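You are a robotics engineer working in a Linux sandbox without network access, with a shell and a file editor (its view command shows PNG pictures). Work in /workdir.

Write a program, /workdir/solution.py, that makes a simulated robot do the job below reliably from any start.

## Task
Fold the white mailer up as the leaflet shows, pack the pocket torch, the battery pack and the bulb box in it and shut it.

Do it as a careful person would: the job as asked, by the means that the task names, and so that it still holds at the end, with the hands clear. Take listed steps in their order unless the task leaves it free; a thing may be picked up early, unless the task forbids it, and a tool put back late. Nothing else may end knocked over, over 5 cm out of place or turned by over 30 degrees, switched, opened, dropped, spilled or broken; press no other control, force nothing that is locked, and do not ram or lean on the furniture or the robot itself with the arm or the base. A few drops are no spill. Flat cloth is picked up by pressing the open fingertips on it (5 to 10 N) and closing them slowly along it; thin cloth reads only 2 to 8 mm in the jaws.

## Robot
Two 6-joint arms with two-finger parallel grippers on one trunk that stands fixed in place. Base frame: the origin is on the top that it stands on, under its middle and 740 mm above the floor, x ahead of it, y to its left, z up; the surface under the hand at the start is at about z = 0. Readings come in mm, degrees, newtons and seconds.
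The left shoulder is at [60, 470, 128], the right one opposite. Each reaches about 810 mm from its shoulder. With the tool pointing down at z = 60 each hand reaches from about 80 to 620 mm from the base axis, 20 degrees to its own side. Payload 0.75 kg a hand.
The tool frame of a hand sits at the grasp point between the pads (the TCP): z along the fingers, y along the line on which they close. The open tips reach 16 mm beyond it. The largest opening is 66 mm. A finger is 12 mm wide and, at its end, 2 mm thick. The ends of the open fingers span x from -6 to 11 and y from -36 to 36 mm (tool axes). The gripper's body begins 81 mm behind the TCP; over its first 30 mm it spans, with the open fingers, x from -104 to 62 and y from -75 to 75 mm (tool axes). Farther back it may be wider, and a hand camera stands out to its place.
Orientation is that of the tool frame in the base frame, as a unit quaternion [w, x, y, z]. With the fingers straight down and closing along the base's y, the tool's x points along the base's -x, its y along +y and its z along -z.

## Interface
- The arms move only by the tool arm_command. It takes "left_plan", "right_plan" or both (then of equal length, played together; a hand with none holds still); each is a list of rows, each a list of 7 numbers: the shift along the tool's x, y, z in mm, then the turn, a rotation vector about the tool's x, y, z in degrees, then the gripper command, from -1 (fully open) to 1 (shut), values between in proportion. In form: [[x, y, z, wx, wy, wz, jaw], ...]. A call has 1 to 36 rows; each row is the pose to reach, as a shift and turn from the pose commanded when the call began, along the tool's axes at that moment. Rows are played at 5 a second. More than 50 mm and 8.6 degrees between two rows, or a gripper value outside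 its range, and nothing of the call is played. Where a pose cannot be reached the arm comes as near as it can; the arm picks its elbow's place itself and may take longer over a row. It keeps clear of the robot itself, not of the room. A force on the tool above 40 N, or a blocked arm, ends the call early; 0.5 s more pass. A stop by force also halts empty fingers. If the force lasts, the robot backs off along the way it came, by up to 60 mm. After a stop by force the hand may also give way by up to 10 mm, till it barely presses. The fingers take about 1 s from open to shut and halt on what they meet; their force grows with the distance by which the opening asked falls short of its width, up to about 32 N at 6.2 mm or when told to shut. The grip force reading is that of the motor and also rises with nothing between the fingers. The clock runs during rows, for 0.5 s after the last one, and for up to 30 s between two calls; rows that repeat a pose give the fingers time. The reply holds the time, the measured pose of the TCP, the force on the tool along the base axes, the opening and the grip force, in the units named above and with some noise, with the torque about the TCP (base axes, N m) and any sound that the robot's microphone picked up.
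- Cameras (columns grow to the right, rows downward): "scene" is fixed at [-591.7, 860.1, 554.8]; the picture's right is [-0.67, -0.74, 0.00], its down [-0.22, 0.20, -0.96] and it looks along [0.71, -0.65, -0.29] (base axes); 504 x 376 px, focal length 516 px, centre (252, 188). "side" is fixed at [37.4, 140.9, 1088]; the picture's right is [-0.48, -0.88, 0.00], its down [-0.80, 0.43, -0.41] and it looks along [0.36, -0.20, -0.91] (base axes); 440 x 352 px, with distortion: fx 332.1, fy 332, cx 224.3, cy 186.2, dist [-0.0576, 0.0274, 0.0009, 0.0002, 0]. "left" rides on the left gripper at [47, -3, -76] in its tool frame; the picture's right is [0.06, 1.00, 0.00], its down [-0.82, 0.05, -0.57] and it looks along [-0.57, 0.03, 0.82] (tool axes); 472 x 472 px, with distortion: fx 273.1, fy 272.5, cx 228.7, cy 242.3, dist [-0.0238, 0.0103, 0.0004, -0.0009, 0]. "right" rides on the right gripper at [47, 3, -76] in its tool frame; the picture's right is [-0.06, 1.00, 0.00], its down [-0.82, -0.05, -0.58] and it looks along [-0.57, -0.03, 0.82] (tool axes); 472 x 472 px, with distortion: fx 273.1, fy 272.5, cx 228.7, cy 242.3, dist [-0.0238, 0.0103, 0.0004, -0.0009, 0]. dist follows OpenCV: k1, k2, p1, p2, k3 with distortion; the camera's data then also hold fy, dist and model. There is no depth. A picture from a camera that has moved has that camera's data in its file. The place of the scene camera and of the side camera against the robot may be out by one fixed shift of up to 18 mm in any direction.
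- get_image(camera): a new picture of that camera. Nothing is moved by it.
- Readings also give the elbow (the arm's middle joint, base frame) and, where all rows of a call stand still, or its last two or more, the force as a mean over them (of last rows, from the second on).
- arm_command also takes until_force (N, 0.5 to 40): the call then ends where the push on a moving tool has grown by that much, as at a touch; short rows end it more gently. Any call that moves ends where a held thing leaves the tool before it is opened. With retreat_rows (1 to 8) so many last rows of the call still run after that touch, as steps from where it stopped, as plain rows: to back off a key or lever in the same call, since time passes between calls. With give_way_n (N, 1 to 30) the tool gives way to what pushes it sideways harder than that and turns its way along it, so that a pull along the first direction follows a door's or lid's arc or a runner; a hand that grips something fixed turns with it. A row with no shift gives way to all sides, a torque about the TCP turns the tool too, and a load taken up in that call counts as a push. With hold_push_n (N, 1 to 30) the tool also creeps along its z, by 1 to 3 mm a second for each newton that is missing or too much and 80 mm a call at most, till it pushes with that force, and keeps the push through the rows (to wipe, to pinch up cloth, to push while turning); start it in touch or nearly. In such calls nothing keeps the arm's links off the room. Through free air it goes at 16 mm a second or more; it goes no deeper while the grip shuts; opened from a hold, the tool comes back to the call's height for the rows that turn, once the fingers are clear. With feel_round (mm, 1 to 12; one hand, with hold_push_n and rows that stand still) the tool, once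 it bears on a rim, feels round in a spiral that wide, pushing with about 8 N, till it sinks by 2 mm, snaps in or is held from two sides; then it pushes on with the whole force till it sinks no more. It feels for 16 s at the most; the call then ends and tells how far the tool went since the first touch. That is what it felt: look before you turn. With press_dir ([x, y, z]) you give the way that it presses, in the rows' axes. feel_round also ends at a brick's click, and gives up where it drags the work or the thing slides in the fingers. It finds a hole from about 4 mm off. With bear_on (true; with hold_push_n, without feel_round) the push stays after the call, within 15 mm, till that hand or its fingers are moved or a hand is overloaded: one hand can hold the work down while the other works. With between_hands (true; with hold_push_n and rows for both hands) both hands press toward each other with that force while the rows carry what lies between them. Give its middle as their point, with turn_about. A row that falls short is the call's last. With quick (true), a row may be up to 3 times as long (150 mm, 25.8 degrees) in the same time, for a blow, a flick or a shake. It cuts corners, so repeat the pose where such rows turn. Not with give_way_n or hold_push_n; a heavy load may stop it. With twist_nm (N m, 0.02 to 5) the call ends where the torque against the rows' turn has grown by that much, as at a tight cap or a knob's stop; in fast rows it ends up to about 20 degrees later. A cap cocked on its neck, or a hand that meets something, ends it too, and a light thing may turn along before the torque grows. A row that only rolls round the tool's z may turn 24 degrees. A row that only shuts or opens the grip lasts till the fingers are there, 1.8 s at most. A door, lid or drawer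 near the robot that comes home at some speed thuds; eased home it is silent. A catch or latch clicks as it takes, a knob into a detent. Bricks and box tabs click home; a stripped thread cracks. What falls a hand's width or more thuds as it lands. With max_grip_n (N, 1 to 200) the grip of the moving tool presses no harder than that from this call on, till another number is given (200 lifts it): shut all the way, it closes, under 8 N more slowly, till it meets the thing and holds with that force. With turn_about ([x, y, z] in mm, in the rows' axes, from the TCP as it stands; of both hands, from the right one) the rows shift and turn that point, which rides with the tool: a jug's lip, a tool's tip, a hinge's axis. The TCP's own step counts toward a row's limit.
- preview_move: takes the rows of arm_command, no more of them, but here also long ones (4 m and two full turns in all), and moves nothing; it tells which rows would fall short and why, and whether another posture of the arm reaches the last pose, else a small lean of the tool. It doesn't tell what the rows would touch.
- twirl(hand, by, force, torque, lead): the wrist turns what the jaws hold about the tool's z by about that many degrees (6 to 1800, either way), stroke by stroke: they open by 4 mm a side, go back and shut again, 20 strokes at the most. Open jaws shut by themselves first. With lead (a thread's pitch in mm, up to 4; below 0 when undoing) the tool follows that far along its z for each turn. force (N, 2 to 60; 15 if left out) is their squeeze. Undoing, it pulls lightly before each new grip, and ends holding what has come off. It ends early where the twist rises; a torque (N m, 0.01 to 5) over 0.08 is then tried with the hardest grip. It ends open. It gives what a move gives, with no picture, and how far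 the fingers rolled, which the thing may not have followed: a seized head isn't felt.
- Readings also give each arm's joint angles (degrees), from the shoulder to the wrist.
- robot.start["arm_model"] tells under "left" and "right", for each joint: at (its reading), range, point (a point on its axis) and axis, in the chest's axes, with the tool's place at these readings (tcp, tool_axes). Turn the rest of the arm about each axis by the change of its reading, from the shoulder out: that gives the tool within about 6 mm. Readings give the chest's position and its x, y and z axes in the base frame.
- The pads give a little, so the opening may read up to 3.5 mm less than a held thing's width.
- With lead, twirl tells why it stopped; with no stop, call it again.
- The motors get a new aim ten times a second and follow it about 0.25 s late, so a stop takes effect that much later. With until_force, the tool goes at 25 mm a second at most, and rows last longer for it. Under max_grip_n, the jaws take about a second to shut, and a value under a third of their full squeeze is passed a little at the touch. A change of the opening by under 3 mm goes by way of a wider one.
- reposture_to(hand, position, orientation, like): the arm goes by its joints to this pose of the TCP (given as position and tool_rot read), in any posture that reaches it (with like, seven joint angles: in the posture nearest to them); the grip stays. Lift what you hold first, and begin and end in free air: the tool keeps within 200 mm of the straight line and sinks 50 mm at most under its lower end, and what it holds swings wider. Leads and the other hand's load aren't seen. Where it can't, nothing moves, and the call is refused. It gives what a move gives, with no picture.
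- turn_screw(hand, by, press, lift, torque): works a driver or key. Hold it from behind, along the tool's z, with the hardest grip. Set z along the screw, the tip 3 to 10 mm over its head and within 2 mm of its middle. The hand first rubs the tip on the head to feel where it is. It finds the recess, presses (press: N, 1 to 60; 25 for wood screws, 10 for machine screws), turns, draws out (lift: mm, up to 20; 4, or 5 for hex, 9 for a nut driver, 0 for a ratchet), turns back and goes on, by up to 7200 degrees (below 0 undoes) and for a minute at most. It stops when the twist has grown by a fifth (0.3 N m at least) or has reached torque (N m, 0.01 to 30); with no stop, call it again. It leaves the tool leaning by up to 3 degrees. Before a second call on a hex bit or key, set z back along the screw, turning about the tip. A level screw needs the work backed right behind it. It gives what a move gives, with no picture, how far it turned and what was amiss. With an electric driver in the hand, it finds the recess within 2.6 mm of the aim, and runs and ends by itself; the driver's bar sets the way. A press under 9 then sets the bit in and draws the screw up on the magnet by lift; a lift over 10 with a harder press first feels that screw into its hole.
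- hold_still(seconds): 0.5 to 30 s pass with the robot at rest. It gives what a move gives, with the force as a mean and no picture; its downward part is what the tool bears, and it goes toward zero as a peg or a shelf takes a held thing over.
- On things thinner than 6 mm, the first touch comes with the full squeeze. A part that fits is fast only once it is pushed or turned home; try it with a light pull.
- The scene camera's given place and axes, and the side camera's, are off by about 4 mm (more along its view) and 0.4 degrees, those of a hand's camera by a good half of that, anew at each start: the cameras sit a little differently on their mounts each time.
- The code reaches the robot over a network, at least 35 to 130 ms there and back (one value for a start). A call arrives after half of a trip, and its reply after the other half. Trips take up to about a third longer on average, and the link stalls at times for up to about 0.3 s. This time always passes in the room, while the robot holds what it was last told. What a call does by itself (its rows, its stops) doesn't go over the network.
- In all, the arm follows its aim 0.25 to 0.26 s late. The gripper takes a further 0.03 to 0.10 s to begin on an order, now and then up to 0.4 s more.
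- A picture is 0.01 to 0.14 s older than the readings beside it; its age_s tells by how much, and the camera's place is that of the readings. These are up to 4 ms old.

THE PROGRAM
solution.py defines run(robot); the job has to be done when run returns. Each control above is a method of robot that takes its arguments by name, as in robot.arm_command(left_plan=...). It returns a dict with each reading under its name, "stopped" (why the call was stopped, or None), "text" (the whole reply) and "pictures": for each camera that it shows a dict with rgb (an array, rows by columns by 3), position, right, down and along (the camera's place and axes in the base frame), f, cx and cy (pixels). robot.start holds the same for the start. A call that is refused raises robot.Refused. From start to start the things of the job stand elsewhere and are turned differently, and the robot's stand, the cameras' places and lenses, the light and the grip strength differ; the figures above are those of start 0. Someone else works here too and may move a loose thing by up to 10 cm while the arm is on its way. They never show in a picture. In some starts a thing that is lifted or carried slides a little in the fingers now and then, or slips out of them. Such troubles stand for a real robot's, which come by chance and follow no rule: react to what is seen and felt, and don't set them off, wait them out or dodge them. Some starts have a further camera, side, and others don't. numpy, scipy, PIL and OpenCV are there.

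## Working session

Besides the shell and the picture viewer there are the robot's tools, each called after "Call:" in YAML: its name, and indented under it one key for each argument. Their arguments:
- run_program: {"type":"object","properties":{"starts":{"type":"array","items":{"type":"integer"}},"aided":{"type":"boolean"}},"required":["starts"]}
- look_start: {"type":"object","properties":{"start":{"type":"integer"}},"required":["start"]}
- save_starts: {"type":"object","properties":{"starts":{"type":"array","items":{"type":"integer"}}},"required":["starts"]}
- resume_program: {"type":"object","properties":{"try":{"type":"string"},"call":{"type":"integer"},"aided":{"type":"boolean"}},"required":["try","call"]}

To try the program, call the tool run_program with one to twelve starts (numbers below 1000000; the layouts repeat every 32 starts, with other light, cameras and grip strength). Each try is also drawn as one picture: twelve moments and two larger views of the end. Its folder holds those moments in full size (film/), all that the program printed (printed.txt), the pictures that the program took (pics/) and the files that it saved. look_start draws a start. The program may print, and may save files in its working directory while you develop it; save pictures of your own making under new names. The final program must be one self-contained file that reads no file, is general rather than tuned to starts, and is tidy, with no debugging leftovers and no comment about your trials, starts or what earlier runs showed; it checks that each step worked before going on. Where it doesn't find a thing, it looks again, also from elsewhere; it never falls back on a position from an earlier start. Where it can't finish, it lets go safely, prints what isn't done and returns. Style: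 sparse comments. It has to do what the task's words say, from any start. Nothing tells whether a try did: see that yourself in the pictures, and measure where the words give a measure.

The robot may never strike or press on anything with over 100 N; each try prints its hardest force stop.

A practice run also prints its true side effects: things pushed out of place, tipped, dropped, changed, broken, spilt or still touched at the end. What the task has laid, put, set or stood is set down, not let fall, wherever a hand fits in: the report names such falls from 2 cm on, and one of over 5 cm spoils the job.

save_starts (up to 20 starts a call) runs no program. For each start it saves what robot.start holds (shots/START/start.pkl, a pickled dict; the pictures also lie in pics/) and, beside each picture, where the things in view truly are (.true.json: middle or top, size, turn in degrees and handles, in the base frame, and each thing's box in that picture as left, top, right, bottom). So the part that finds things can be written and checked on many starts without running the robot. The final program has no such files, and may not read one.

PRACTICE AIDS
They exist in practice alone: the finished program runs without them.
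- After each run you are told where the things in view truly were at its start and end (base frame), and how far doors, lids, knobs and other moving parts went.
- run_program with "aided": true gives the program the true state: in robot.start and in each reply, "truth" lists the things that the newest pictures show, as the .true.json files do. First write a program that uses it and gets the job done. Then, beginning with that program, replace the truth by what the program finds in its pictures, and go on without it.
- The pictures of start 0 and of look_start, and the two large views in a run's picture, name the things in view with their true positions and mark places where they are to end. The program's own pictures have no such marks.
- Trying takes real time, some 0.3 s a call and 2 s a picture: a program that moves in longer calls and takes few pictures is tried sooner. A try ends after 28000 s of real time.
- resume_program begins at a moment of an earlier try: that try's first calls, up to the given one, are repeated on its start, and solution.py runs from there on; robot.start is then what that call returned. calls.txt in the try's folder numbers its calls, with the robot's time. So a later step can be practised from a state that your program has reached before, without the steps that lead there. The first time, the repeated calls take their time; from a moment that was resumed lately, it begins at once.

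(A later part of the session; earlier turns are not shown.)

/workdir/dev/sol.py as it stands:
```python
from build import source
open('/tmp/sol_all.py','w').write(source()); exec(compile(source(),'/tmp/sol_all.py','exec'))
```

```bash
cd /workdir; cat src/d_arm.py
```

```text
# ---------------------------------------------------------------- arms

JOINTS = [0, 1, 3, 4, 5, 6]
UPPER_ARM, FOREARM, HAND = np.array([59.55, 0, 300]), 300, 199.7
JOINT_DRAG = np.array([.33, .57, .42, .18, .1, .3])      # degrees that a joint trails its command
JOINT_GIVE = np.array([0, .152, .147, .9, .45, 0])       # degrees a N m
BODY = np.array([[0, -48, -103, 27], [0, 0, -108, 30], [0, 48, -103, 27], [-42, 0, -110, 26], [-78, 0, -108, 27],
                 [48, 0, -82, 15], [0, 0, -155, 35], [0, 0, -200, 40]], float)
WALL = -600
FINGER = np.array([[4, 1, 11, 6], [3, 3, -2, 11], [1, 6, -22, 18], [0, 8, -52, 26]], float)


class Arm:
    """Joint angles are as read; adding offset to them gives the true posture."""

    def __init__(self, start, name):
        model = start['arm_model'][name]
        self.name, self.limits = name, np.array(model['range'])[JOINTS]
        self.root, self.sense = model['point'][1] + np.round(start['chest position']), np.sign(model['axis'][0][2])
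        self.offset, self.bias, self.way = np.zeros((3, 6))
        self.mount = self.given_mount = inv(read_pose(start, name)) @ camera_pose(start['pictures'][name])
        self.read(start)
        self.want, self.sent, self.opening, self.press = self.q, None, 66, 0

    def links(self, q):
        A = rot(EZ * self.sense * q[0])
        B, C = A @ rot(EY * q[1]), A @ rot(EY * (q[1] + q[2]))
        D = C @ rot(EZ * self.sense * q[3])
        R = D @ rot(EY * q[4]) @ rot(EZ * self.sense * q[5])
        elbow = self.root + B @ UPPER_ARM
        wrist = elbow + C[:, 2] * FOREARM
        turn_axes = [self.sense * EZ, A[:, 1], A[:, 1], self.sense * C[:, 2], D[:, 1], self.sense * R[:, 2]]
        return pose(R, wrist + R[:, 2] * HAND), elbow, wrist, turn_axes

    def true_pose(self, q):
        return self.links(q + self.offset)[0]

    def postures(self, T):
        """Both wrist postures for a pose, and how much the arm falls short of it."""
        w = T[:3, 3] - T[:3, 2] * HAND - self.root
        d, u, lean = norm(w), norm(UPPER_ARM), deg(np.arctan2(UPPER_ARM[0], UPPER_ARM[2]))
        turn = deg(np.arctan2(w[1], w[0]))
        bend = deg(np.arccos(np.clip((d * d - u * u - FOREARM ** 2) / (2 * u * FOREARM), -1, 1)))
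        lift = deg(np.arccos(w[2] / d) - np.arctan2(FOREARM * sin(bend), u + FOREARM * cos(bend))) - lean
        W = (rot(EZ * turn) @ rot(EY * (lift + bend + lean))).T @ T[:3, :3]
        a, b, c = deg([np.arctan2(W[1, 2], W[0, 2]), np.arccos(np.clip(W[2, 2], -1, 1)), np.arctan2(W[2, 1], -W[2, 0])])
        s = self.sense
        return [np.array([s * turn, lift, bend + lean, wrap(s * a + k), b * cos(k), wrap(s * c + k)])
                for k in (0, 180)], d - u - FOREARM + 8

    def as_read(self, T, near):
        return min(self.postures(T)[0], key=lambda q: np.abs(q - near)[3:].sum())

    def heel(self, q):
        """The bend of the upper arm, which swings backward when the hand comes near."""
        return self.root + UPPER_ARM[2] * np.array([sin(q[1]) * cos(q[0]), self.sense * sin(q[1]) * sin(q[0]), cos(q[1])])

    def room(self, q):
        return min(*(q - self.limits[:, 0]), *(self.limits[:, 1] - q), self.heel(q)[1] - WALL - 62)

    def solve(self, T, near):
        q = self.as_read(T, near + self.offset) - self.offset
        if self.postures(T)[1] > 0 or self.room(q) < 2:
            raise Trouble(f'the {self.name} hand cannot reach {np.round(T[:3, 3])}')
        return q

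    def line(self, poses, q, mm, degrees):
        path, A = [q], self.true_pose(q)
        for B in poses:
            n = int(np.ceil(max(1, *np.divide(gap(A, B), (mm, degrees)))))
            for i in range(n):
                path.append(self.solve(blend(A, B, (i + 1) / n), path[-1]))
            A = B

    def read(self, reply):
        self.q = self.as_read(read_pose(reply, self.name), np.array(reply[self.name + '_joint angles'])[JOINTS])
        self.force = np.array(reply.get(self.name + '_mean force', reply[self.name + '_ft_force']))
        self.width = reply[self.name + '_width']

    @property
    def at(self):
        return self.true_pose(self.q)

    @property
    def goal(self):
        return self.true_pose(self.want)

    def command(self, q):
        """The pose to send so that the soft joints come to rest at q, pressing down as told."""
        self.way, self.want = np.clip(self.way + (q - self.want) * 10, -1, 1), q
        T, elbow, wrist, turn_axes = self.links(q)
        pivots = [self.root, self.root, elbow, elbow, wrist, wrist]
        masses = [(1, .3 * self.root + .7 * elbow, .8), (2, elbow + (wrist - elbow) / 3, .32),
                  (3, wrist + (elbow - wrist) / 6, .41), (4, apply(T, [0, 0, -147]), .12), (5, apply(T, [-10, 0, -95]), .7),
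                  (5, apply(T, [4, 0, 16]), -self.press / 9.81)]
        load = [sum(np.cross(c - pivots[i], EZ * 9.81e-3 * m) @ turn_axes[i] for k, c, m in masses if k >= i)
                for i in range(6)]
        return self.links(q + JOINT_GIVE * load + self.bias + JOINT_DRAG * self.way)[0]

    def spheres(self, q, fingers=None):
        """The hand and the forearm as spheres, with 'all' of the fingers, their 'roots' or none of them."""
        T, elbow, wrist, _ = self.links(q + self.offset)
        finger = FINGER[{'all': 0, 'roots': 2, None: 4}[fingers]:] + [0, self.opening / 2, 0, 0]
        hand = np.r_[BODY, finger, finger * [1, -1, 1, 1]]
        arm = [[*(wrist + (elbow - wrist) * t), 36] for t in np.linspace(.2, 1, 5)] + [[*self.heel(q), 48]]
        return np.r_[np.c_[apply(T, hand[:, :3]), hand[:, 3]], arm]


class Rig:
    """Moves both arms and keeps them clear of each other and of what stands about."""

    def __init__(self, robot):
        self.robot = robot
        self.arms = self.left, self.right = [Arm(robot.start, name) for name in ('left', 'right')]
        self.M, self.angles, self.clicks = None, {}, 0
        self.fixtures = np.array([[0, 0, z, 48 if z < 100 else 35] for z in range(20, 700, 40)]
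                                 + [[*a.root[:2], z, r] for a in self.arms for z, r in ((0, 95), (90, 65))], float)

    def other(self, arm):
        return self.right if arm is self.left else self.left

    def call(self, name, **args):
        reply = getattr(self.robot, name)(**args)
        if 'left_position' in reply:
            for arm in self.arms:
                arm.read(reply)
        self.clicks += ''.join(re.findall('heard:.*', reply.get('text', ''))).count('click')
        return reply

    def card(self, *changes, but=()):
        """Spheres on the raised parts of the mailer, as it is and with each change of its creases."""
        if self.M is None:
            return np.zeros((0, 4))
        keep = np.array([name not in but for name in PANELS])[GRID_PANEL]
        P = np.concatenate([folded({**self.angles, **c}, GRID_PANEL[keep], GRID_AT[keep]) for c in ({}, *changes)])
        P = np.unique(np.round(P[P[:, 2] > 8] / 6), axis=0) * 6
        return np.c_[apply(self.M, P), np.full(len(P), 3)]

    def clearance(self, arm, path, around, fingers):
        around, out = np.r_[self.fixtures, around], []
        for q in path:
            S = arm.spheres(q, fingers)
            low = (S[:, 2] - S[:, 3])[:None if fingers == 'all' else len(BODY)]
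            out.append(min((cdist(S[:, :3], around[:, :3]) - S[:, 3:] - around[:, 3]).min(),
                           low.min() - 14, (S[:, 1] - S[:, 3]).min() - WALL))
        return np.array(out)

    def choose(self, arm, options, around=None, fingers=None, limit=60):
        """Of the options (lists of poses), the number of the easiest one and its path in the joints."""
        mate, ranked = self.other(arm), []
        around = mate.spheres(mate.q, 'all') if around is None else around
        for k, poses in enumerate(options):
            for q in arm.postures(poses[0])[0]:
                try:
                    path = arm.line(poses, q - arm.offset, 25, 8)
                except Trouble:
                    continue
                cost = (np.abs(path[0] - arm.want).sum() / 60 + max(0, np.abs(np.diff(path, axis=0)).max() - 14)
                        + max(0, 10 - min(map(arm.room, path))) + max(0, 14 - np.abs(path[:, 4]).min()))
                ranked.append((cost, k, path))
        best = (limit, None, None)
        for cost, k, path in sorted(ranked, key=lambda r: r[0]):
            if cost < best[0]:
                cost += 1.5 * max(0, 20 - self.clearance(arm, path, around, fingers).min())
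                best = min(best, (cost, k, path), key=lambda r: r[0])
        if best[1] is None:
            raise Trouble(f'the {arm.name} hand has no way to work at {np.round(options[0][-1][:3, 3])}')
        self.cost = best[0]
        return best[1:]

    def route(self, arm, q):
        """Postures to pass on the way to q, each leg straight in the joints."""
        def lifted(near):
            found = [[]]
            for dz, back in itertools.product((50, 110, 180), (0, 80, -80)):
                T = raised(arm.true_pose(near), dz)
                T[:2, 3] += back * unit(arm.root[:2] - T[:2, 3])
                try:
                    found.append([arm.solve(T, near)])
                except Trouble:
                    pass
            return found

        def shortfall(a, b):
            key = a.tobytes() + b.tobytes()
            if key not in legs:
                t = np.linspace(0, 1, int(np.abs(b - a).max() / 6) + 8)
                clear = self.clearance(arm, a + (b - a) * t[:, None], around, 'all')
                allowed = np.minimum(20, np.minimum(max(clear[0] - 3, -30) + 200 * t * (clear[0] < 20),
                                                    max(clear[-1] - 3, -30) + 200 * (1 - t) * (clear[-1] < 20)))
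                legs[key] = max(0, (allowed - clear).max())
            return legs[key]

        mate = self.other(arm)
        legs, best, around = {}, (np.inf, None), np.r_[self.card(), mate.spheres(mate.q, 'all')]
        for a, b in sorted(itertools.product(lifted(arm.q), lifted(q)), key=lambda ab: len(ab[0] + ab[1])):
            way = [arm.q, *a, *b, q]
            best = min(best, (sum(map(shortfall, way, way[1:])), way[1:]), key=lambda r: r[0])
            if best[0] == 0:
                break
        return best[1]

    def jump(self, arm, q):
        arm.sent = arm.command(q)
        x, y, z, w = Rotation.from_matrix(arm.sent[:3, :3]).as_quat().tolist()
        reply = self.call('reposture_to', hand=arm.name, position=arm.sent[:3, 3].tolist(), orientation=[w, x, y, z],
                          like=np.insert(q, 2, 0).tolist())
        return self.went_through(reply)

    def went_through(self, reply):
        if not (reply['stopped'] or 'out of reach' in reply['text'] or 'short by' in reply['text']):
            return True
        for arm in self.arms:
            arm.want, arm.sent, arm.press = arm.q, None, 0
        return False

    def go(self, arm, q, opening=None):
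        """Takes the hand through free air to a posture."""
        if opening is not None and opening < arm.opening:
            self.grip(arm, opening)
        for step in self.route(arm, q):
            if not self.jump(arm, step):
                raise Trouble(f'the {arm.name} arm was stopped on its way')
        if opening is not None and opening > arm.opening:
            self.grip(arm, opening)

    def play(self, paths, openings=None, carrying=False, **extras):
        """Plays paths of equal length, one for each arm that is named; False if the robot stopped early."""
        rows = {}
        for arm in paths:
            if arm.sent is None:
                self.jump(arm, arm.q)
            rows[arm] = [(arm.sent, arm.opening)]
        for k, step in enumerate(zip(*paths.values())):
            aims = {arm: arm.command(q) for arm, q in zip(paths, step)}
            n = int(np.ceil(max(1, np.max([np.divide(gap(rows[a][-1][0], T), (49, 8.4)) for a, T in aims.items()]))))
            for arm, T in aims.items():
                arm.opening = arm.opening if openings is None else openings[k]
                rows[arm] += [(blend(rows[arm][-1][0], T, (i + 1) / n), arm.opening) for i in range(n)]
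        i = 1
        while i < len(rows[arm]):
            plans = {}
            for arm in paths:
                if arm.sent is None:
                    self.jump(arm, arm.q)
                steps = [(inv(arm.sent) @ T, opening) for T, opening in rows[arm][i:i + 36]]
                plans[arm.name + '_plan'] = [np.r_[D[:3, 3], rotvec(D[:3, :3]), 1 - w / 33].tolist() for D, w in steps]
                arm.sent = rows[arm][i:i + 36][-1][0]
            reply = self.call('arm_command', **plans, **extras)
            slipped = re.search(r'row (\d+).*left the tool', reply['stopped'] or '')
            if slipped and not carrying:
                i += max(1, int(slipped[1]) - 1)
                for arm in paths:
                    arm.sent = None
            elif self.went_through(reply):
                i += 36
            else:
                return False
        for arm, path in paths.items():
            arm.want = path[-1]
        return True

    def move(self, arm, *poses, openings=None, mm=12, degrees=4, rest=0, **extras):
        path, widths = [arm.want], [arm.opening]
        for T, width in zip(poses, openings or widths * len(poses)):
            leg = list(arm.line([T], path[-1], mm, degrees)[1:])
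            path, widths = path + leg, widths + list(np.linspace(widths[-1], width, len(leg) + 1)[1:])
        return self.play({arm: path[1:] + path[-1:] * rest}, widths[1:] + widths[-1:] * rest, **extras)

    def follow(self, tracks, **extras):
        """Takes each arm through its poses, one pose a row."""
        return self.play({arm: arm.line(poses, arm.want, 999, 999)[1:] for arm, poses in tracks.items()}, **extras)

    def grip(self, arm, opening, **extras):
        return self.play({arm: [arm.want]}, [opening], **extras)

    def bear(self, force, *arms):
        for arm in arms:
            arm.press = force
        return self.play({arm: [arm.want] for arm in arms})

    def settle(self, arm, tolerance=1.0):
        for _ in range(2):
            if gap(arm.at, arm.goal)[0] < tolerance:
                break
            error = arm.want - arm.q
            big = np.abs(error) > .06
            arm.bias += error * big * np.where(error * arm.way > 0, 1, .5)
            arm.way = np.where(big, np.sign(error), arm.way)
            self.play({arm: [arm.want] * 2})

    def insist(self, arm, T, most=20):
        """Pushes on till the hand is at the pose in spite of what resists it."""
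        more = np.zeros(3)
        for _ in range(2):
            more += (T - arm.at)[:3, 3]
            self.move(arm, pose(None, more * min(1, most / norm(more))) @ T, mm=4, rest=1)

    def picture(self, arm):
        cam = self.call('get_image', camera=arm.name)['pictures'][arm.name]
        q = arm.as_read(camera_pose(cam) @ inv(arm.given_mount), arm.q)
        view = View(cam, arm.true_pose(q) @ arm.mount)
        view.arm, view.q = arm, q
        return view
```

```bash
cd /workdir; cat src/e_job.py; cat dev/hx.py
```

```text
# ---------------------------------------------------------------- the job

CENTRE = np.array([0, 50, 0])
FRONT = ['front', 'front ear+', 'front ear-']
BACK = ['back', 'back ear+', 'back ear-', 'lid', 'tuck', 'wing+', 'wing-']


def on_flap(name, angles, radius, along, behind=3):
    """A point behind a flap's outer face, in the mailer's frame and clear of the table."""
    a = angles.get(name, 0)
    p = apply(crease(name, angles), [radius * cos(a) + behind * sin(a), along, radius * sin(a) - behind * cos(a)])
    return np.r_[p[:2], max(p[2], 4.5)]


class Job(Rig):
    def __init__(self, robot):
        super().__init__(robot)
        self.places, self.shots = [], []

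    def note(self, what):
        pass

    def near(self, side):
        """The arm at that end of the mailer."""
        return self.left if side * self.M[1, 0] > 0 else self.right

    def bearing(self, arm, point):
        return deg(np.arctan2(*(point - arm.root)[1::-1]))

    def gaze(self, arm, R, target, distance):
        return pose(R, target - R @ apply(arm.mount, EZ * distance))

    def viewpoints(self, arm, target, distance, ways=None):
        """Tool poses whose camera looks at the target along one of the ways (azimuth, tilt)."""
        ways = ways or [(self.bearing(arm, target), tilt) for tilt in (5, 25)]
        return [pose(aim(*way, spin), target) @ pose(None, -EZ * distance) @ inv(arm.mount)
                for way in ways for spin in range(0, 360, 45)]

    def stand(self, arm, poses, opening=None):
        mate = self.other(arm)
        around = np.r_[self.card(), mate.spheres(mate.q, 'all')]
        _, path = self.choose(arm, [[T, T] for T in poses], around, 'all')
        self.go(arm, path[0], opening)

    def park(self, arm):
        side = np.sign(arm.root[1])
        self.stand(arm, [tool(aim(-20 * side, 0, roll), [340, 380 * side, 170]) for roll in (0, 90, -90)])

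    def calibrate(self, arms):
        """Learns the joints' and cameras' errors from pictures of the flat blank."""
        self.places.append(self.M)
        for arm in arms:
            target = apply(self.M, CENTRE)
            target += unit((arm.root - target) * [1, 1, 0]) * np.clip(norm(arm.root - target) - 520, 0, 130)
            for tilt, roll, distance in ((12, 0, 260), (15, 70, 220), (25, 140, 230), (25, -140, 230), (15, -70, 220)):
                try:
                    self.stand(arm, [self.gaze(arm, aim(self.bearing(arm, target), tilt + more, roll), target, distance + far)
                                     for more in (0, 12, -20) for far in (0, 30)], 66)
                except Trouble:
                    continue
                view = self.picture(arm)
                fit = Fit([view], self.M, self.angles, slide=(.01,) * 3, camera=(30, 6), reaches=(40, 30, 20, 14, 8, 5, 3, 3))
                self.note(f'view {fit.matched} {fit.share:.2f}')
                if fit.matched > 90 and fit.share > .6:
                    covariance = 4 * fit.covariance[3:, 3:] + np.diag(np.repeat([.4, .1], 3) ** 2)
                    self.shots.append((view, fit.cameras[0], np.linalg.inv(np.linalg.cholesky(covariance)), len(self.places) - 1))
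            self.park(arm)
        views = [[s[0] for s in self.shots if s[0].arm is arm] for arm in self.arms]
        shifts = [camera_shift(v, arm.given_mount) if v else np.zeros(3) for arm, v in zip(self.arms, views)]
        spread = np.r_[np.tile([1, .6, .6, 2, 1.2, 3, .5, .5, .5, .25, .25, .25], 2), np.tile([20, 20, 6], len(self.places))]

        def adopt(x):
            v = x * spread
            for arm, shift, own in zip(self.arms, shifts, v[:24].reshape(2, 12)):
                arm.offset, arm.mount = own[:6], pose(None, shift + own[6:9]) @ arm.given_mount @ pose(rot(own[9:]))
            return [M @ planar(*d) for M, d in zip(self.places, v[24:].reshape(-1, 3))]

        def errors(x):
            places = adopt(x)
            return np.concatenate([W @ delta(C, inv(places[k]) @ w.arm.true_pose(w.q) @ w.arm.mount)
                                   for w, C, W, k in self.shots] + [x])

        best = least_squares(errors, np.zeros(len(spread)), loss='soft_l1', f_scale=2, max_nfev=12)
        self.places = adopt(best.x)
        self.M = self.places[-1]
        self.note(f'cal {best.cost:.0f} {len(self.shots)} {self.left.offset} {self.right.offset}')

    def look(self, arm, free=(), slide=(8, 8, 3), reaches=(16, 10, 6, 4, 3)):
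        fit = Fit([self.picture(arm)], self.M, self.angles, free, slide, reaches=reaches)
        if fit.matched > 30 and fit.share > .4:
            self.M, self.angles = fit.M, fit.angles
        self.note(f'look {fit.matched} {fit.share:.2f} ' + ' '.join(f'{n}~{fit.angles[n]:.0f}' for n in dict(free)))
        return fit

    def hold(self, arm, work, spots, changes):
        """Presses the mailer down with both fingertips, out of the way of the other hand's work.

        A spot is (x, y, the way the hand points over the mailer, opening)."""
        mate = self.other(arm)
        around = np.concatenate([self.card(*changes)] + [mate.spheres(q, 'all') for q in [mate.q, *work]])
        options, before = [], arm.opening
        for (x, y, azimuth, arm.opening), tilt, roll in itertools.product(spots, (10, 20, 30, 40), (0, 180)):
            T = self.M @ tool(aim(azimuth, tilt, roll), [x, y, CARD + 5 * sin(tilt) - 1])
            options.append([raised(T, 25), T])
        k, path = self.choose(arm, options, around, 'roots')
        opening, arm.opening = arm.opening, before
        self.go(arm, path[0], opening)
        self.settle(arm)
        self.move(arm, options[k][1], mm=6)
        self.bear(18, arm)
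        self.note(f'hold {spots[k // 8]} {k % 8 // 2 * 10 + 10} {k % 2 * 180} cost {self.cost:.0f}')

    def let_go(self, arm):
        arm.press = 0
        self.move(arm, raised(arm.goal, 45))

    def work(self, arm, plan, variants, opening, moving=(), holder=None):
        """Brings the hand to the start of the best variant of a plan, looks, and plans anew from there.

        A holder (spots, changes of the creases) has the other hand press the mailer down first."""
        mate, before, arm.opening = self.other(arm), arm.opening, opening
        around = np.r_[self.card(but=moving), mate.spheres(mate.q, 'all')[:0 if holder else None]]
        k, path = self.choose(arm, [plan(v) for v in variants], around)
        self.note(f'work {variants[k]} cost {self.cost:.0f}')
        if holder:
            self.hold(mate, path, *holder)
        arm.opening = before
        self.go(arm, path[0], opening)
        self.settle(arm)
        self.look(arm)
        return plan(variants[k])

    def measure(self, arm, name, guesses):
        """Looks for the angle of a crease, starting from each of the guesses."""
        view = self.picture(arm)
        fit = max((Fit([view], self.M, {**self.angles, name: a}, {name: 8}, (12, 12, 4), reaches=(30, 20, 12, 6, 4, 3)) for a in guesses), key=lambda f: f.matched)
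        self.M, self.angles = fit.M, fit.angles
        self.note(f'look {fit.matched} {fit.share:.2f} {name}~{fit.angles[name]:.0f} {np.array(fit.support[name])}')
        return fit.angles[name]

    def prise(self, arm, name, length, along, peak=40):
        """Raises a flat flap: one fingertip stands by its crease, the other pinches its cut edge and lifts it."""
        def plan(finger):
            H = self.M @ crease(name, self.angles)
            return [H @ tool(aim(180, tilt - a, 90 * finger), [length - 61, along, z], w, finger) for a, z, w in track]

        track = [(0, 25, 66), (0, .5, 66), (0, .5, 63), *[(a, .5, 60) for a in (0, 0, 0, 0, 0, 2, 5, 8, *np.linspace(12, peak, 7), *[peak] * 12)]]
        for tilt in (2.4, 2.9, 2, 2.6, 3.2):
            poses = self.work(arm, plan, (1, -1), 66, [name])
            self.move(arm, *poses[:2], mm=6)
            self.bear(8, arm)
            self.follow({arm: poses[2:10]}, openings=[45] * 8, max_grip_n=6)
            arm.press = 13
            self.follow({arm: poses[10:]})
            self.note(f'prised {arm.width}')
            self.grip(arm, 66, max_grip_n=200)
            arm.press = 0
            self.move(arm, raised(poses[-1], 20), raised(poses[0], 45), degrees=8)
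            self.settle(arm, 3)
            if self.measure(arm, name, (0, 12, 24)) > 11:
                return
        raise Trouble(f'the {name} flap does not come up')

    def sweep(self, arm, track, moving, turns=(0,), rolls=(90, -90), leans=(0,), holder=None):
        """Poses that take a fingertip along a track of (point, crease frame, tilt, opening).

        The hand points against the frame's z, tilted toward its crease; a negative opening names the leading finger."""
        def plan(variant):
            turn, roll, lean = variant
            return [self.M @ tool(H[:3, :3] @ aim(180 + turn, tilt, roll) @ rot(EY * lean * sin(roll)), point, w, -sin(roll))
                    for point, H, tilt, w in track]

        return self.work(arm, plan, list(itertools.product(turns, rolls, leans)), abs(track[0][3]), moving, holder)

    def wedge(self, name, bent, radius, along, tilt):
        """A row of a track that squeezes a flap toward its parent, with a fingertip behind each."""
        angles = {**self.angles, **bent}
        H, point = crease(name, angles), on_flap(name, angles, radius, along)
        return point, H, tilt, -max(0, (apply(inv(H), point)[2] + 2.5) / sin(tilt))

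    def arc(self, name, along, rows, opening=0):
        H = crease(name, self.angles)
        return [(on_flap(name, {**self.angles, name: a}, r, along), H, tilt, opening) for a, r, tilt in rows]

    def fold_front(self, arm):
        self.prise(arm, 'front', 62.5, 40)
        rows = [(25, 85, 45), (0, 75, 45), (3, 53, 45)] + [(a, 53 - a / 25, 45) for a in (*range(15, 151, 15), 154)]
        holder = [(15, 38, -90, 66)], [{'front': a} for a in (60, 120, 150)]
        poses = self.sweep(arm, self.arc('front', 30, rows), FRONT, (0, 20, -20), holder=holder)
        self.move(arm, *poses[:3], mm=6)
        self.move(arm, *poses[3:], mm=10)
        self.call('hold_still', seconds=10)
        self.note('over')
        self.move(arm, *poses[:5:-1], raised(poses[0], 50), mm=15)
        self.angles.update({'front': 88, 'front ear+': -12, 'front ear-': -12})
        self.note('front done#')
        self.let_go(self.other(arm))
        self.park(self.other(arm))
        self.survey(arm, dict.fromkeys(FRONT, 10))

    def fold_back(self):
        arm, holder = self.left, self.right
        self.prise(arm, 'tuck', 56.8, 0)
        rows = [(10, 240, 40), (0, 230, 40), (2, 205, 40)] + [(a, 204, max(40, 40 + (a - 90) / 3)) for a in range(10, 141, 10)]
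        spots = [(143, -10, 180, 66), (170, 0, 180, 66)]
        poses = self.sweep(arm, self.arc('back', -20, rows, 66), BACK, (0, 20, -20), holder=(spots, [{'back': a} for a in range(30, 151, 20)]))
        self.move(arm, *poses[:3], mm=6)
        self.move(arm, *poses[3:], mm=15, rest=12)
        self.note('over')
        self.move(arm, *poses[:10:-1], self.M @ pose(None, (0, 170, 5)) @ inv(self.M) @ poses[11], mm=15)
        self.angles.update(back=70)
        self.note('raised#')
        rows = [(35, 110, 55), (50, 50, 55)] + [(a, 50 - a / 40, 55) for a in (*range(60, 151, 15), 154)]
        poses = self.sweep(arm, self.arc('back', -45, rows), BACK, (0, 15, -15))
        self.move(arm, *poses, mm=8)
        self.note('over')
        self.insist(arm, poses[-1])
        self.call('hold_still', seconds=10)
        self.note('dwelt#')
        self.move(arm, *poses[:2:-1], poses[0], mm=12)
        self.angles.update(back=88)
        self.note('back done#')
        self.let_go(holder)

    def across(self, name, bent, radius, along, lean, finger):
        """Tool pose in the mailer's frame with a flap between the fingers, leaning along its crease."""
        angles = {**self.angles, **bent}
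        P = crease(name, angles) @ pose(rot(-EY * angles.get(name, 0)))
        return P @ tool(axes([-cos(lean), -sin(lean), 0], finger * EZ), [radius, along, 0])

    def seize(self, arm, along, leans, goal=None):
        """Grips the front wall to hold the mailer, and slides it to the goal if there is one."""
        def plan(variant):
            poses = [self.across('front', {'front': 90}, 40, along, *variant)]
            poses = [self.M @ poses[0] @ pose(None, -EZ * 55), self.M @ poses[0]]
            return poses + [blend(self.M, goal, t) @ inv(self.M) @ poses[1] for t in np.linspace(.1, 1, 10) if goal is not None]

        poses = self.work(arm, plan, list(itertools.product(leans, (1, -1))), 40, () if goal is None else PANELS)
        self.move(arm, *poses[:2], mm=10)
        self.grip(arm, 0, max_grip_n=22)
        self.note(f'seized {arm.width}')
        if goal is not None:
            self.move(arm, *poses[2:], rest=2)
            self.M = goal
            self.note('carried#')

    def release(self, arm):
        self.grip(arm, 30, max_grip_n=200)
        self.move(arm, arm.goal @ pose(None, -EZ * 60), arm.goal @ pose(None, -EZ * 90), mm=20)

    def fold_ear(self, arm, wall, side):
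        name, H = f'{wall} ear{MARK[side]}', crease('outer' + MARK[side], self.angles)
        way, track = side * (1 if wall == 'back' else -1), []
        for a in (-50, *range(-30, 136, 15), 145):
            turn = -way * np.interp(a, (0, 150), (-5, 22) if wall == 'back' else (-5, 10))
            track.append((on_flap(name, {**self.angles, name: a}, 38, 17 * way, 5), H @ planar(0, 0, turn), 52, 0))
        track.insert(0, (track[0][0] + [55 * side, 0, 40], *track[0][1:]))
        poses = self.sweep(arm, track, [name], (0, 10, -10), (90, -90, 180))
        self.move(arm, *poses, mm=8, rest=18)
        self.note('ear over#')
        self.move(arm, *poses[:8:-1], poses[9] @ pose(None, -EZ * 50), mm=15)
        self.angles[name] = 86
        self.note('ear done#')

    def fold_side(self, arm, side):
        """Raises a side wall and rolls its inner half over, between the fingers, till the tabs are in their slots."""
        names = outer, rim, inner = [part + MARK[side] for part in ('outer', 'rim', 'inner')]
        self.prise(arm, inner, 60.7, -15 * side, 36)
        H = crease(outer, self.angles)
        track = self.arc(inner, -15 * side, [(25, 85, 40), (0, 75, 40), (3, 51, 40), (20, 50, 40)])
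        for wall, curl, tilt, opening in ((12, 32, 40, 0), (25, 42, 40, 30), (40, 54, 40, 66), (55, 66, 40, 66), (68, 78, 38, 66), (80, 90, 36, 66),
                                          (89, 100, 35, None), (90, 110, 33, None), (90, 120, 30, None), (90, 130, 27, None), (90, 140, 24, None),
                                          (90, 150, 20, None), (90, 160, 17, None)):
            point = on_flap(inner, {outer: wall, rim: curl / 2, inner: curl / 2}, 48, -15 * side)
            if opening is None:
                opening = min(66, (90.5 - side * point[0]) / cos(tilt))
            track.append((point, H, tilt, -opening))
        track += [(np.array([side * (90.3 - w * cos(tilt) / 2), -15, 15 + w * sin(tilt) / 2]), H, tilt, 0) for tilt, w in ((15, 20), (7, 14), (0, 10), (-6, 10))]
        poses, openings = self.sweep(arm, track, names), [abs(row[3]) for row in track]
        self.move(arm, *poses[:3], mm=6)
        self.move(arm, *poses[3:-4], openings=openings[3:-4], mm=7)
        self.note('rolled')
        self.clicks = 0
        for _ in range(4):
            self.move(arm, poses[-4], openings=[26], mm=5)
            self.grip(arm, 0, max_grip_n=200)
            self.move(arm, *poses[-3:], mm=3, degrees=2.5)
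            self.note(f'turn {arm.width}')
            self.grip(arm, 26)
            if self.clicks >= 2:
                break
        self.move(arm, poses[-2], raised(poses[-2], 90), mm=15)
        self.angles.update({**dict.fromkeys(names, 90), 'back ear' + MARK[side]: 90, 'front ear' + MARK[side]: 90})
        self.note('side done#')

    def fold_wing(self, arm, side):
        """Folds a wing onto the lid between the fingers."""
        name = 'wing' + MARK[side]
        track = [self.wedge(name, {name: a}, 44, 53 * side, min(120, 180 - a / 2)) for a in (-15, -15, *range(0, 161, 20))]
        track[0] = (track[0][0] + track[0][1][:3, :3] @ [45, 0, -25], *track[0][1:])
        poses, openings = self.sweep(arm, track, [name], leans=side * np.array([15, 30, 42])), [abs(row[3]) for row in track]
        for i in range(1, len(poses), 2):
            self.move(arm, *poses[i:i + 2], openings=openings[i:i + 2], mm=7)
            self.note(f'wing {i} w{arm.width}#')
        self.call('hold_still', seconds=5)
        self.move(arm, *poses[-2:5:-1], openings=openings[-2:5:-1], mm=15)
        self.move(arm, poses[6] @ pose(None, -EZ * 60), mm=15)
        self.angles[name] = 95
        self.note('wing done#')

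    def shut(self, arm, side):
        """Bends the tuck flap between the fingers, steers it in behind the front wall and presses the lid down."""
        steps = [(0, -35, 110), (0, 0, 110), (0, 20, 112), (3, 40, 116), (8, 65, 120), (14, 90, 124), (20, 112, 124),
                 *[(lid, 112, 124) for lid in (30, 40, 50, 58, 66)]]
        track = [self.wedge('tuck', {'lid': lid, 'tuck': tuck}, 35, 0, tilt) for lid, tuck, tilt in steps]
        for lid, tilt in ((67, 126), (74, 138), (82, 150), (90, 165), (93, 168)):
            angles = {**self.angles, 'lid': lid}
            track.append((on_flap('lid', angles, 67, 0, 2.5), crease('tuck', angles), tilt, 62))
        poses = self.sweep(arm, track, ['lid', 'tuck', 'wing+', 'wing-'], leans=-side * np.array([0, 15, 30, 45]))
        openings = [abs(row[3]) for row in track]
        for i in range(1, len(poses)):
            self.move(arm, poses[i], openings=[openings[i]], mm=7, degrees=3)
            self.note(f'shut {i} w{arm.width}#')
            if i == 6:
                self.release(self.other(arm))
        self.bear(10, arm)
        self.note('pressed#')
        self.let_go(arm)
        self.angles.update({'lid': 90, 'tuck': 90})
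        self.note('shut done#')

    def slide(self, goal, spots):
        """Slides the mailer to the goal with a fingertip of each named arm on its spot."""
        hub = np.mean([[*spot, 0] for spot in spots.values()], 0)
        A, B = self.M @ pose(None, hub), goal @ pose(None, hub)
        n = int(max(*np.divide(gap(A, B), (10, 3)))) + 2
        tracks, starts, around = {}, {}, self.card()
        for arm, spot in spots.items():
            points = [apply(blend(A, B, t), ([*spot, CARD] - hub) * [1 + .02 * t, 1 + .02 * t, 1]) for t in np.linspace(0, 1, n)]
            options = [[tool(aim(self.bearing(arm, p) + turn, tilt, roll), p + EZ * sin(tilt) * (5 if roll % 180 == 0 else 2))
                        for p in points] for turn, tilt, roll in itertools.product((0, 40, -40), (0, 20, 35), (0, 90, -90))]
            before, arm.opening = arm.opening, 0
            try:
                k, path = self.choose(arm, [[raised(o[0], 25), *o[::4], o[-1]] for o in options], around, 'roots', 25)
            finally:
                arm.opening = before
            tracks[arm], starts[arm] = options[k], path[0]
            around = np.concatenate([around] + [arm.spheres(q) for q in path])
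        for arm in spots:
            self.go(arm, starts[arm], 0)
            self.settle(arm)
        self.follow({arm: [raised(t[0], z) for z in (15, 6, -1)] for arm, t in tracks.items()})
        self.bear(8, *spots)
        self.follow({arm: [raised(T, -1) for T in t + t[-1:]] for arm, t in tracks.items()})
        for arm in spots:
            arm.press = 0
        self.M = goal
        self.note('slid')
        self.follow({arm: [raised(t[-1], z) for z in (3, 12, 30)] for arm, t in tracks.items()})

    def turn(self, goal):
        """Slides the mailer to the goal with both hands, on the flat spots that they reach best."""
        flat = [(x, y) for x, y in ((0, 245), (0, 165), (0, -85), (185, 0), (-185, 0), (120, 0), (-120, 0), (108, -80), (-108, -80), (0, 0))
                if y < 50 or not self.angles.get('back')]

        def effort(pair):
            return sum(norm(apply(M, [*spot, 0]) - arm.root) ** 3 for M in (self.M, goal) for arm, spot in zip(self.arms, pair))

        for pair in sorted((p for p in itertools.permutations(flat, 2) if norm(np.subtract(*p)) > 200), key=effort)[:10]:
            try:
                self.note(f'work {pair}')
                return self.slide(goal, dict(zip(self.arms, pair)))
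            except Trouble:
                continue
        raise Trouble('the hands cannot turn the mailer')

    def survey(self, arm, free=()):
        target = apply(self.M, [0, 20, 20])
        self.stand(arm, self.viewpoints(arm, target, 270), 66)
        return self.look(arm, free, (20, 20, 8), (40, 30, 20, 14, 8, 5, 3))


from sol import *
import pickle,glob,time,os
np.set_printoptions(suppress=True,precision=1,linewidth=250)
NM={'front wall':'front','back wall':'back','lid':'lid','tuck flap':'tuck'}
for a,t in (('left','-'),('right','+')):
    NM.update({f'{a} back ear':'back ear'+t,f'{a} front ear':'front ear'+t,f'{a} lid wing':'wing'+t,f'{a} outer wall':'outer'+t,f'{a} wall top':'rim'+t,f'{a} inner wall':'inner'+t})
def SH(n): return n.replace('back ear','be').replace('front ear','fe').replace('outer','o').replace('inner','i').replace('rim','r').replace('wing','w')
def S(v): return '('+','.join(str(int(round(x))) for x in v)+')'
def out(*a):
    with open('dbg.txt','a') as f: print(*a,file=f)
def truth(r,name='white mailer'):
    t=[t for t in r.get('truth',[]) if t['name']==name]; return t[0] if t else None
def tangles(r): return {NM[t['name'][13:]]:t['now'] for t in r.get('truth',[]) if t['name'][13:] in NM}
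def tpose(r,name='white mailer'):
    m=truth(r,name); return planar(*m['centre'][:2],m['yaw']) if m else None
class Dev(Job):
    def __init__(s,robot):
        s.log=[]; s.n=0; s.ta={}; s.shown={}; s.last=None; s.tag=''; super().__init__(robot)
    def call(s,name,**k):
        r=super().call(name,**k); s.n+=1; s.ta.update(tangles(r))
        if 'hand' in k: s.last=k['hand']
        for h in ('left','right'):
            if h+'_plan' in k: s.last=h
        s.log.append(dict(n=s.n,name=name,args=k if name!='arm_command' else None,r=r,M=s.M,ang=dict(s.angles),ta=dict(s.ta),tag=s.tag,arms={a.name:dict(q=a.q,want=a.want,off=a.offset,X=a.mount,X0=a.given_mount,T=a.at,width=a.width) for a in s.arms}))
        t=r.get('text','')
        snd=[l for l in t.split('\n') if any(w in l for w in ('sound','heard','click','thud','short by','out of reach'))]
        if r.get('stopped') or snd: out(f'  {s.n} !!',r.get('stopped') or '',*[l[:150] for l in snd])
        return r
    def note(s,what):
        s.tag=what.strip('#')
        if what.endswith('#'): s.call('get_image',camera=getattr(s,'cam','scene'))
        r=s.log[-1]['r'] if s.log else {}; o=f'{s.n:3d} {s.tag}:'
        if getattr(s,'quiet',None) and what.startswith(s.quiet): return
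        for k,v in sorted(s.ta.items()):
            if abs(v-s.shown.get(k,0))>1.5: o+=f' {SH(k)}={v:.0f}'; s.shown[k]=v
        m=truth(r)
        if m and s.M is not None: o+=f" M{S([*apply(inv(s.M),m['centre'])[:2],wrap(m['yaw']-yaw_of(s.M))])}"+(f" t{m['tilt']}" if m['tilt'] else '')
        if s.last and s.M is not None and not what.startswith(('look','work','view','cal')):
            a=getattr(s,s.last); I=inv(s.M); o+=f' {a.name[0]}{S(apply(I@a.at,[4,0,16]))} e{S(I[:3,:3]@(a.at-a.goal)[:3,3])} F{S(I[:3,:3]@a.force)}'
        out(o)
    def mark(s,name):
        robot,log=s.robot,s.log; s.robot=None; s.log=[]; pickle.dump(s,open(f'mark_{name}.pkl','wb')); s.robot,s.log=robot,log; out('MARK',name,s.n,'clock',[e['r']['clock'] for e in log if 'clock' in e['r']][-1:])
    def choose(s,arm,options,around=None,fingers=None,limit=60):
        s.cost=99
        try: return super().choose(arm,options,around,fingers,limit)
        finally:
            if s.cost>float(os.environ.get('WHY',999)):
                m=s.other(arm); A=np.r_[s.fixtures,m.spheres(m.q,'all') if around is None else around]; I=inv(s.M); rows=[]
                for k,poses in enumerate(options):
                    for q in arm.postures(poses[0])[0]:
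                        try: p=arm.line(poses,q-arm.offset,25,8)
                        except Trouble as e: rows.append((999,f'      {k} {e} q{S(q)}')); continue
                        c=s.clearance(arm,p,A,fingers); i=c.argmin(); P=arm.spheres(p[i],fingers); D=cdist(P[:,:3],A[:,:3])-P[:,3:]-A[:,3]; a,b=np.unravel_index(D.argmin(),D.shape)
                        f=np.abs(np.diff(p,axis=0)).max(); ro=min(map(arm.room,p)); q5=np.abs(p[:,4]).min()
                        rows.append((max(0,f-14)+max(0,10-ro)+max(0,14-q5)+1.5*max(0,20-c.min()),f'      {k} fast {f:.0f} room {ro:.0f} q5 {q5:.0f} clear {c.min():.0f} at {i}/{len(p)} sph{a} {D.min():.0f} vs {S(apply(I,A[b,:3]))} q{S(p[0])}'))
                for r in sorted(rows)[:int(os.environ.get('TOP',3))]: out(r[1])
    def sync(s): s.angles.update(s.ta)
    def save(s): pickle.dump(s.log,open('log.pkl','wb'))
def restore(robot,run,name):
    j=pickle.load(open(glob.glob(f'/workdir/runs/{run}*/mark_{name}.pkl')[0],'rb')); j.robot=robot; j.clicks=0
    j.call('hold_still',seconds=.5)
    for a in j.arms: a.sent=None; a.press=getattr(a,'press',0)
    return j
```

Call:
resume_program:
  try: "019_start2"
  call: 41
  aided: true

```text
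start 2: the program crashed; ended at 542 s after 284 calls; force stops 0; side effects: mailer front is still touched; mailer left front ear is still touched; mailer left inner is still touched; picture: runs/033_start2/film.png
truly, at the start (base frame, mm): white mailer middle [247.0, -228.0, 2.0], turned -22.0 degrees; pocket torch middle [390.0, 185.0, 9.0], turned -54.0 degrees; white mailer inside top [249.0, -225.0, 3.0], turned -22.0 degrees; battery pack middle [231.0, -447.0, 8.0], turned 1.0 degrees; bulb box middle [353.0, -453.0, 8.0], turned 112.0 degrees; white mailer tuck flap middle [340.0, -2.0, 2.0], turned to -0.0 degrees (shut 90.0, open 0.0); white mailer lid middle [311.0, -74.0, 2.0], turned to -0.0 degrees (shut 90.0, open 0.0); white mailer left lid wing middle [218.0, -36.0, 2.0], turned to 0.0 degrees (shut 90.0, open 0.0); white mailer back wall middle [279.0, -150.0, 2.0], turned to -0.0 degrees (shut 90.0, open 0.0); white mailer left back ear middle [179.0, -111.0, 2.0], turned to 0.0 degrees (shut 90.0, open 0.0); white mailer right lid wing middle [403.0, -112.0, 2.0], turned to 0.0 degrees (shut 90.0, open 0.0); white mailer right front ear middle [316.0, -346.0, 2.0], turned to -0.0 degrees (shut 90.0, open 0.0); white mailer right back ear middle [379.0, -193.0, 2.0], turned to 0.0 degrees (shut 90.0, open 0.0); white mailer right inner wall middle [422.0, -300.0, 2.0], turned to 0.0 degrees (shut 90.0, open 0.0); white mailer right wall top middle [391.0, -287.0, 2.0], turned to 0.0 degrees (shut 90.0, open 0.0); white mailer right outer wall middle [358.0, -274.0, 2.0], turned to -0.0 degrees (shut 90.0, open 0.0)
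truly, at the end (base frame, mm): white mailer middle [285.0, 0.0, 2.0], turned 93.0 degrees; pocket torch middle [390.0, 185.0, 9.0], turned -54.0 degrees; white mailer inside top [281.0, 0.0, 3.0], turned 93.0 degrees; battery pack middle [231.0, -447.0, 8.0], turned 1.0 degrees; bulb box middle [353.0, -453.0, 8.0], turned 112.0 degrees; white mailer left front ear middle [338.0, -60.0, 32.0], turned to 172.0 degrees (shut 90.0, open 0.0); white mailer front wall middle [338.0, 2.0, 33.0], turned to 88.1 degrees (shut 90.0, open 0.0); white mailer left inner wall middle [289.0, -94.0, 53.0], turned to 99.6 degrees (shut 90.0, open 0.0); white mailer left outer wall middle [290.0, -107.0, 27.0], turned to 54.7 degrees (shut 90.0, open 0.0); white mailer left wall top middle [291.0, -125.0, 57.0], turned to 39.0 degrees (shut 90.0, open 0.0); white mailer back wall middle [207.0, -4.0, 20.0], turned to 36.7 degrees (shut 90.0, open 0.0); white mailer right front ear middle [310.0, 88.0, 32.0], turned to 84.3 degrees (shut 90.0, open 0.0); white mailer left back ear middle [213.0, -112.0, 18.0], turned to -3.9 degrees (shut 90.0, open 0.0); white mailer right inner wall middle [279.0, 103.0, 67.0], turned to 77.5 degrees (shut 90.0, open 0.0); white mailer right outer wall middle [279.0, 109.0, 25.0], turned to 48.0 degrees (shut 90.0, open 0.0); reflector cup middle [328.0, 360.0, 12.0], turned -90.0 degrees
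truly, parts that move: white mailer tuck flap turns from 90 (shut) to 0 (open) degrees: -0 at the start, -0 to 97.4 on the way, 49.6 at the end; white mailer lid turns from 90 (shut) to 0 (open) degrees: -0 at the start, -0.4 to 9.7 on the way, -0.4 at the end; white mailer left lid wing turns from 90 (shut) to 0 (open) degrees: 0 at the start, 0 to 0.1 on the way, 0 at the end; white mailer back wall turns from 90 (shut) to 0 (open) degrees: -0 at the start, -0 to 148 on the way, 36.7 at the end; white mailer left back ear turns from 90 (shut) to 0 (open) degrees: 0 at the start, -27.8 to 0 on the way, -3.9 at the end; white mailer right lid wing turns from 90 (shut) to 0 (open) degrees: 0 at the start, 0 to 0.1 on the way, 0.1 at the end; white mailer right front ear turns from 90 (shut) to 0 (open) degrees: -0 at the start, -38.6 to 144 on the way, 84.3 at the end; white mailer right back ear turns from 90 (shut) to 0 (open) degrees: 0 at the start, -27.8 to 90.2 on the way, 54.4 at the end
Traceback (most recent call last):
  File "/workdir/dev/x2.py", line 16, in run
    j.seize(R,-40,(-30,-45)); j.fold_wing(L,1); j.park(L); j.release(R); j.park(R)
                              ~~~~~~~~~~~^^^^^
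  File "/tmp/sol_all.py", line 960, in fold_wing
    poses, openings = self.sweep(arm, track, [name], leans=side * np.array([15, 30, 42])), [abs(row[3]) for row in track]
                      ~~~~~~~~~~^^^^^^^^^^^^^^^^^^^^^^^^^^^^^^^^^^^^^^^^^^^^^^^^^^^^^^^^^
  File "/tmp/sol_all.py", line 832, in sweep
    return self.work(arm, plan, list(itertools.product(turns, rolls, leans)), abs(track[0][3]), moving, holder)
           ~~~~~~~~~^^^^^^^^^^^^^^^^^^^^^^^^^^^^^^^^^^^^^^^^^^^^^^^^^^^^^^^^^^^^^^^^^^^^^^^^^^^^^^^^^^^^^^^^^^^
  File "/tmp/sol_all.py", line 782, in work
    k, path = self.choose(arm, [plan(v) for v in variants], around)
              ~~~~~~~~~~~^^^^^^^^^^^^^^^^^^^^^^^^^^^^^^^^^^^^^^^^^^
  File "/workdir/dev/hx.py", line 45, in choose
    try: return super().choose(arm,options,around,fingers,limit)
                ~~~~~~~~~~~~~~^^^^^^^^^^^^^^^^^^^^^^^^^^^^^^^^^^
  File "/tmp/sol_all.py", line 520, in choose
    raise Trouble(f'the {arm.name} hand has no way to work at {np.round(options[0][-1][:3, 3])}')
sol.Trouble: the left hand has no way to work at [130.  40.  79.]
```

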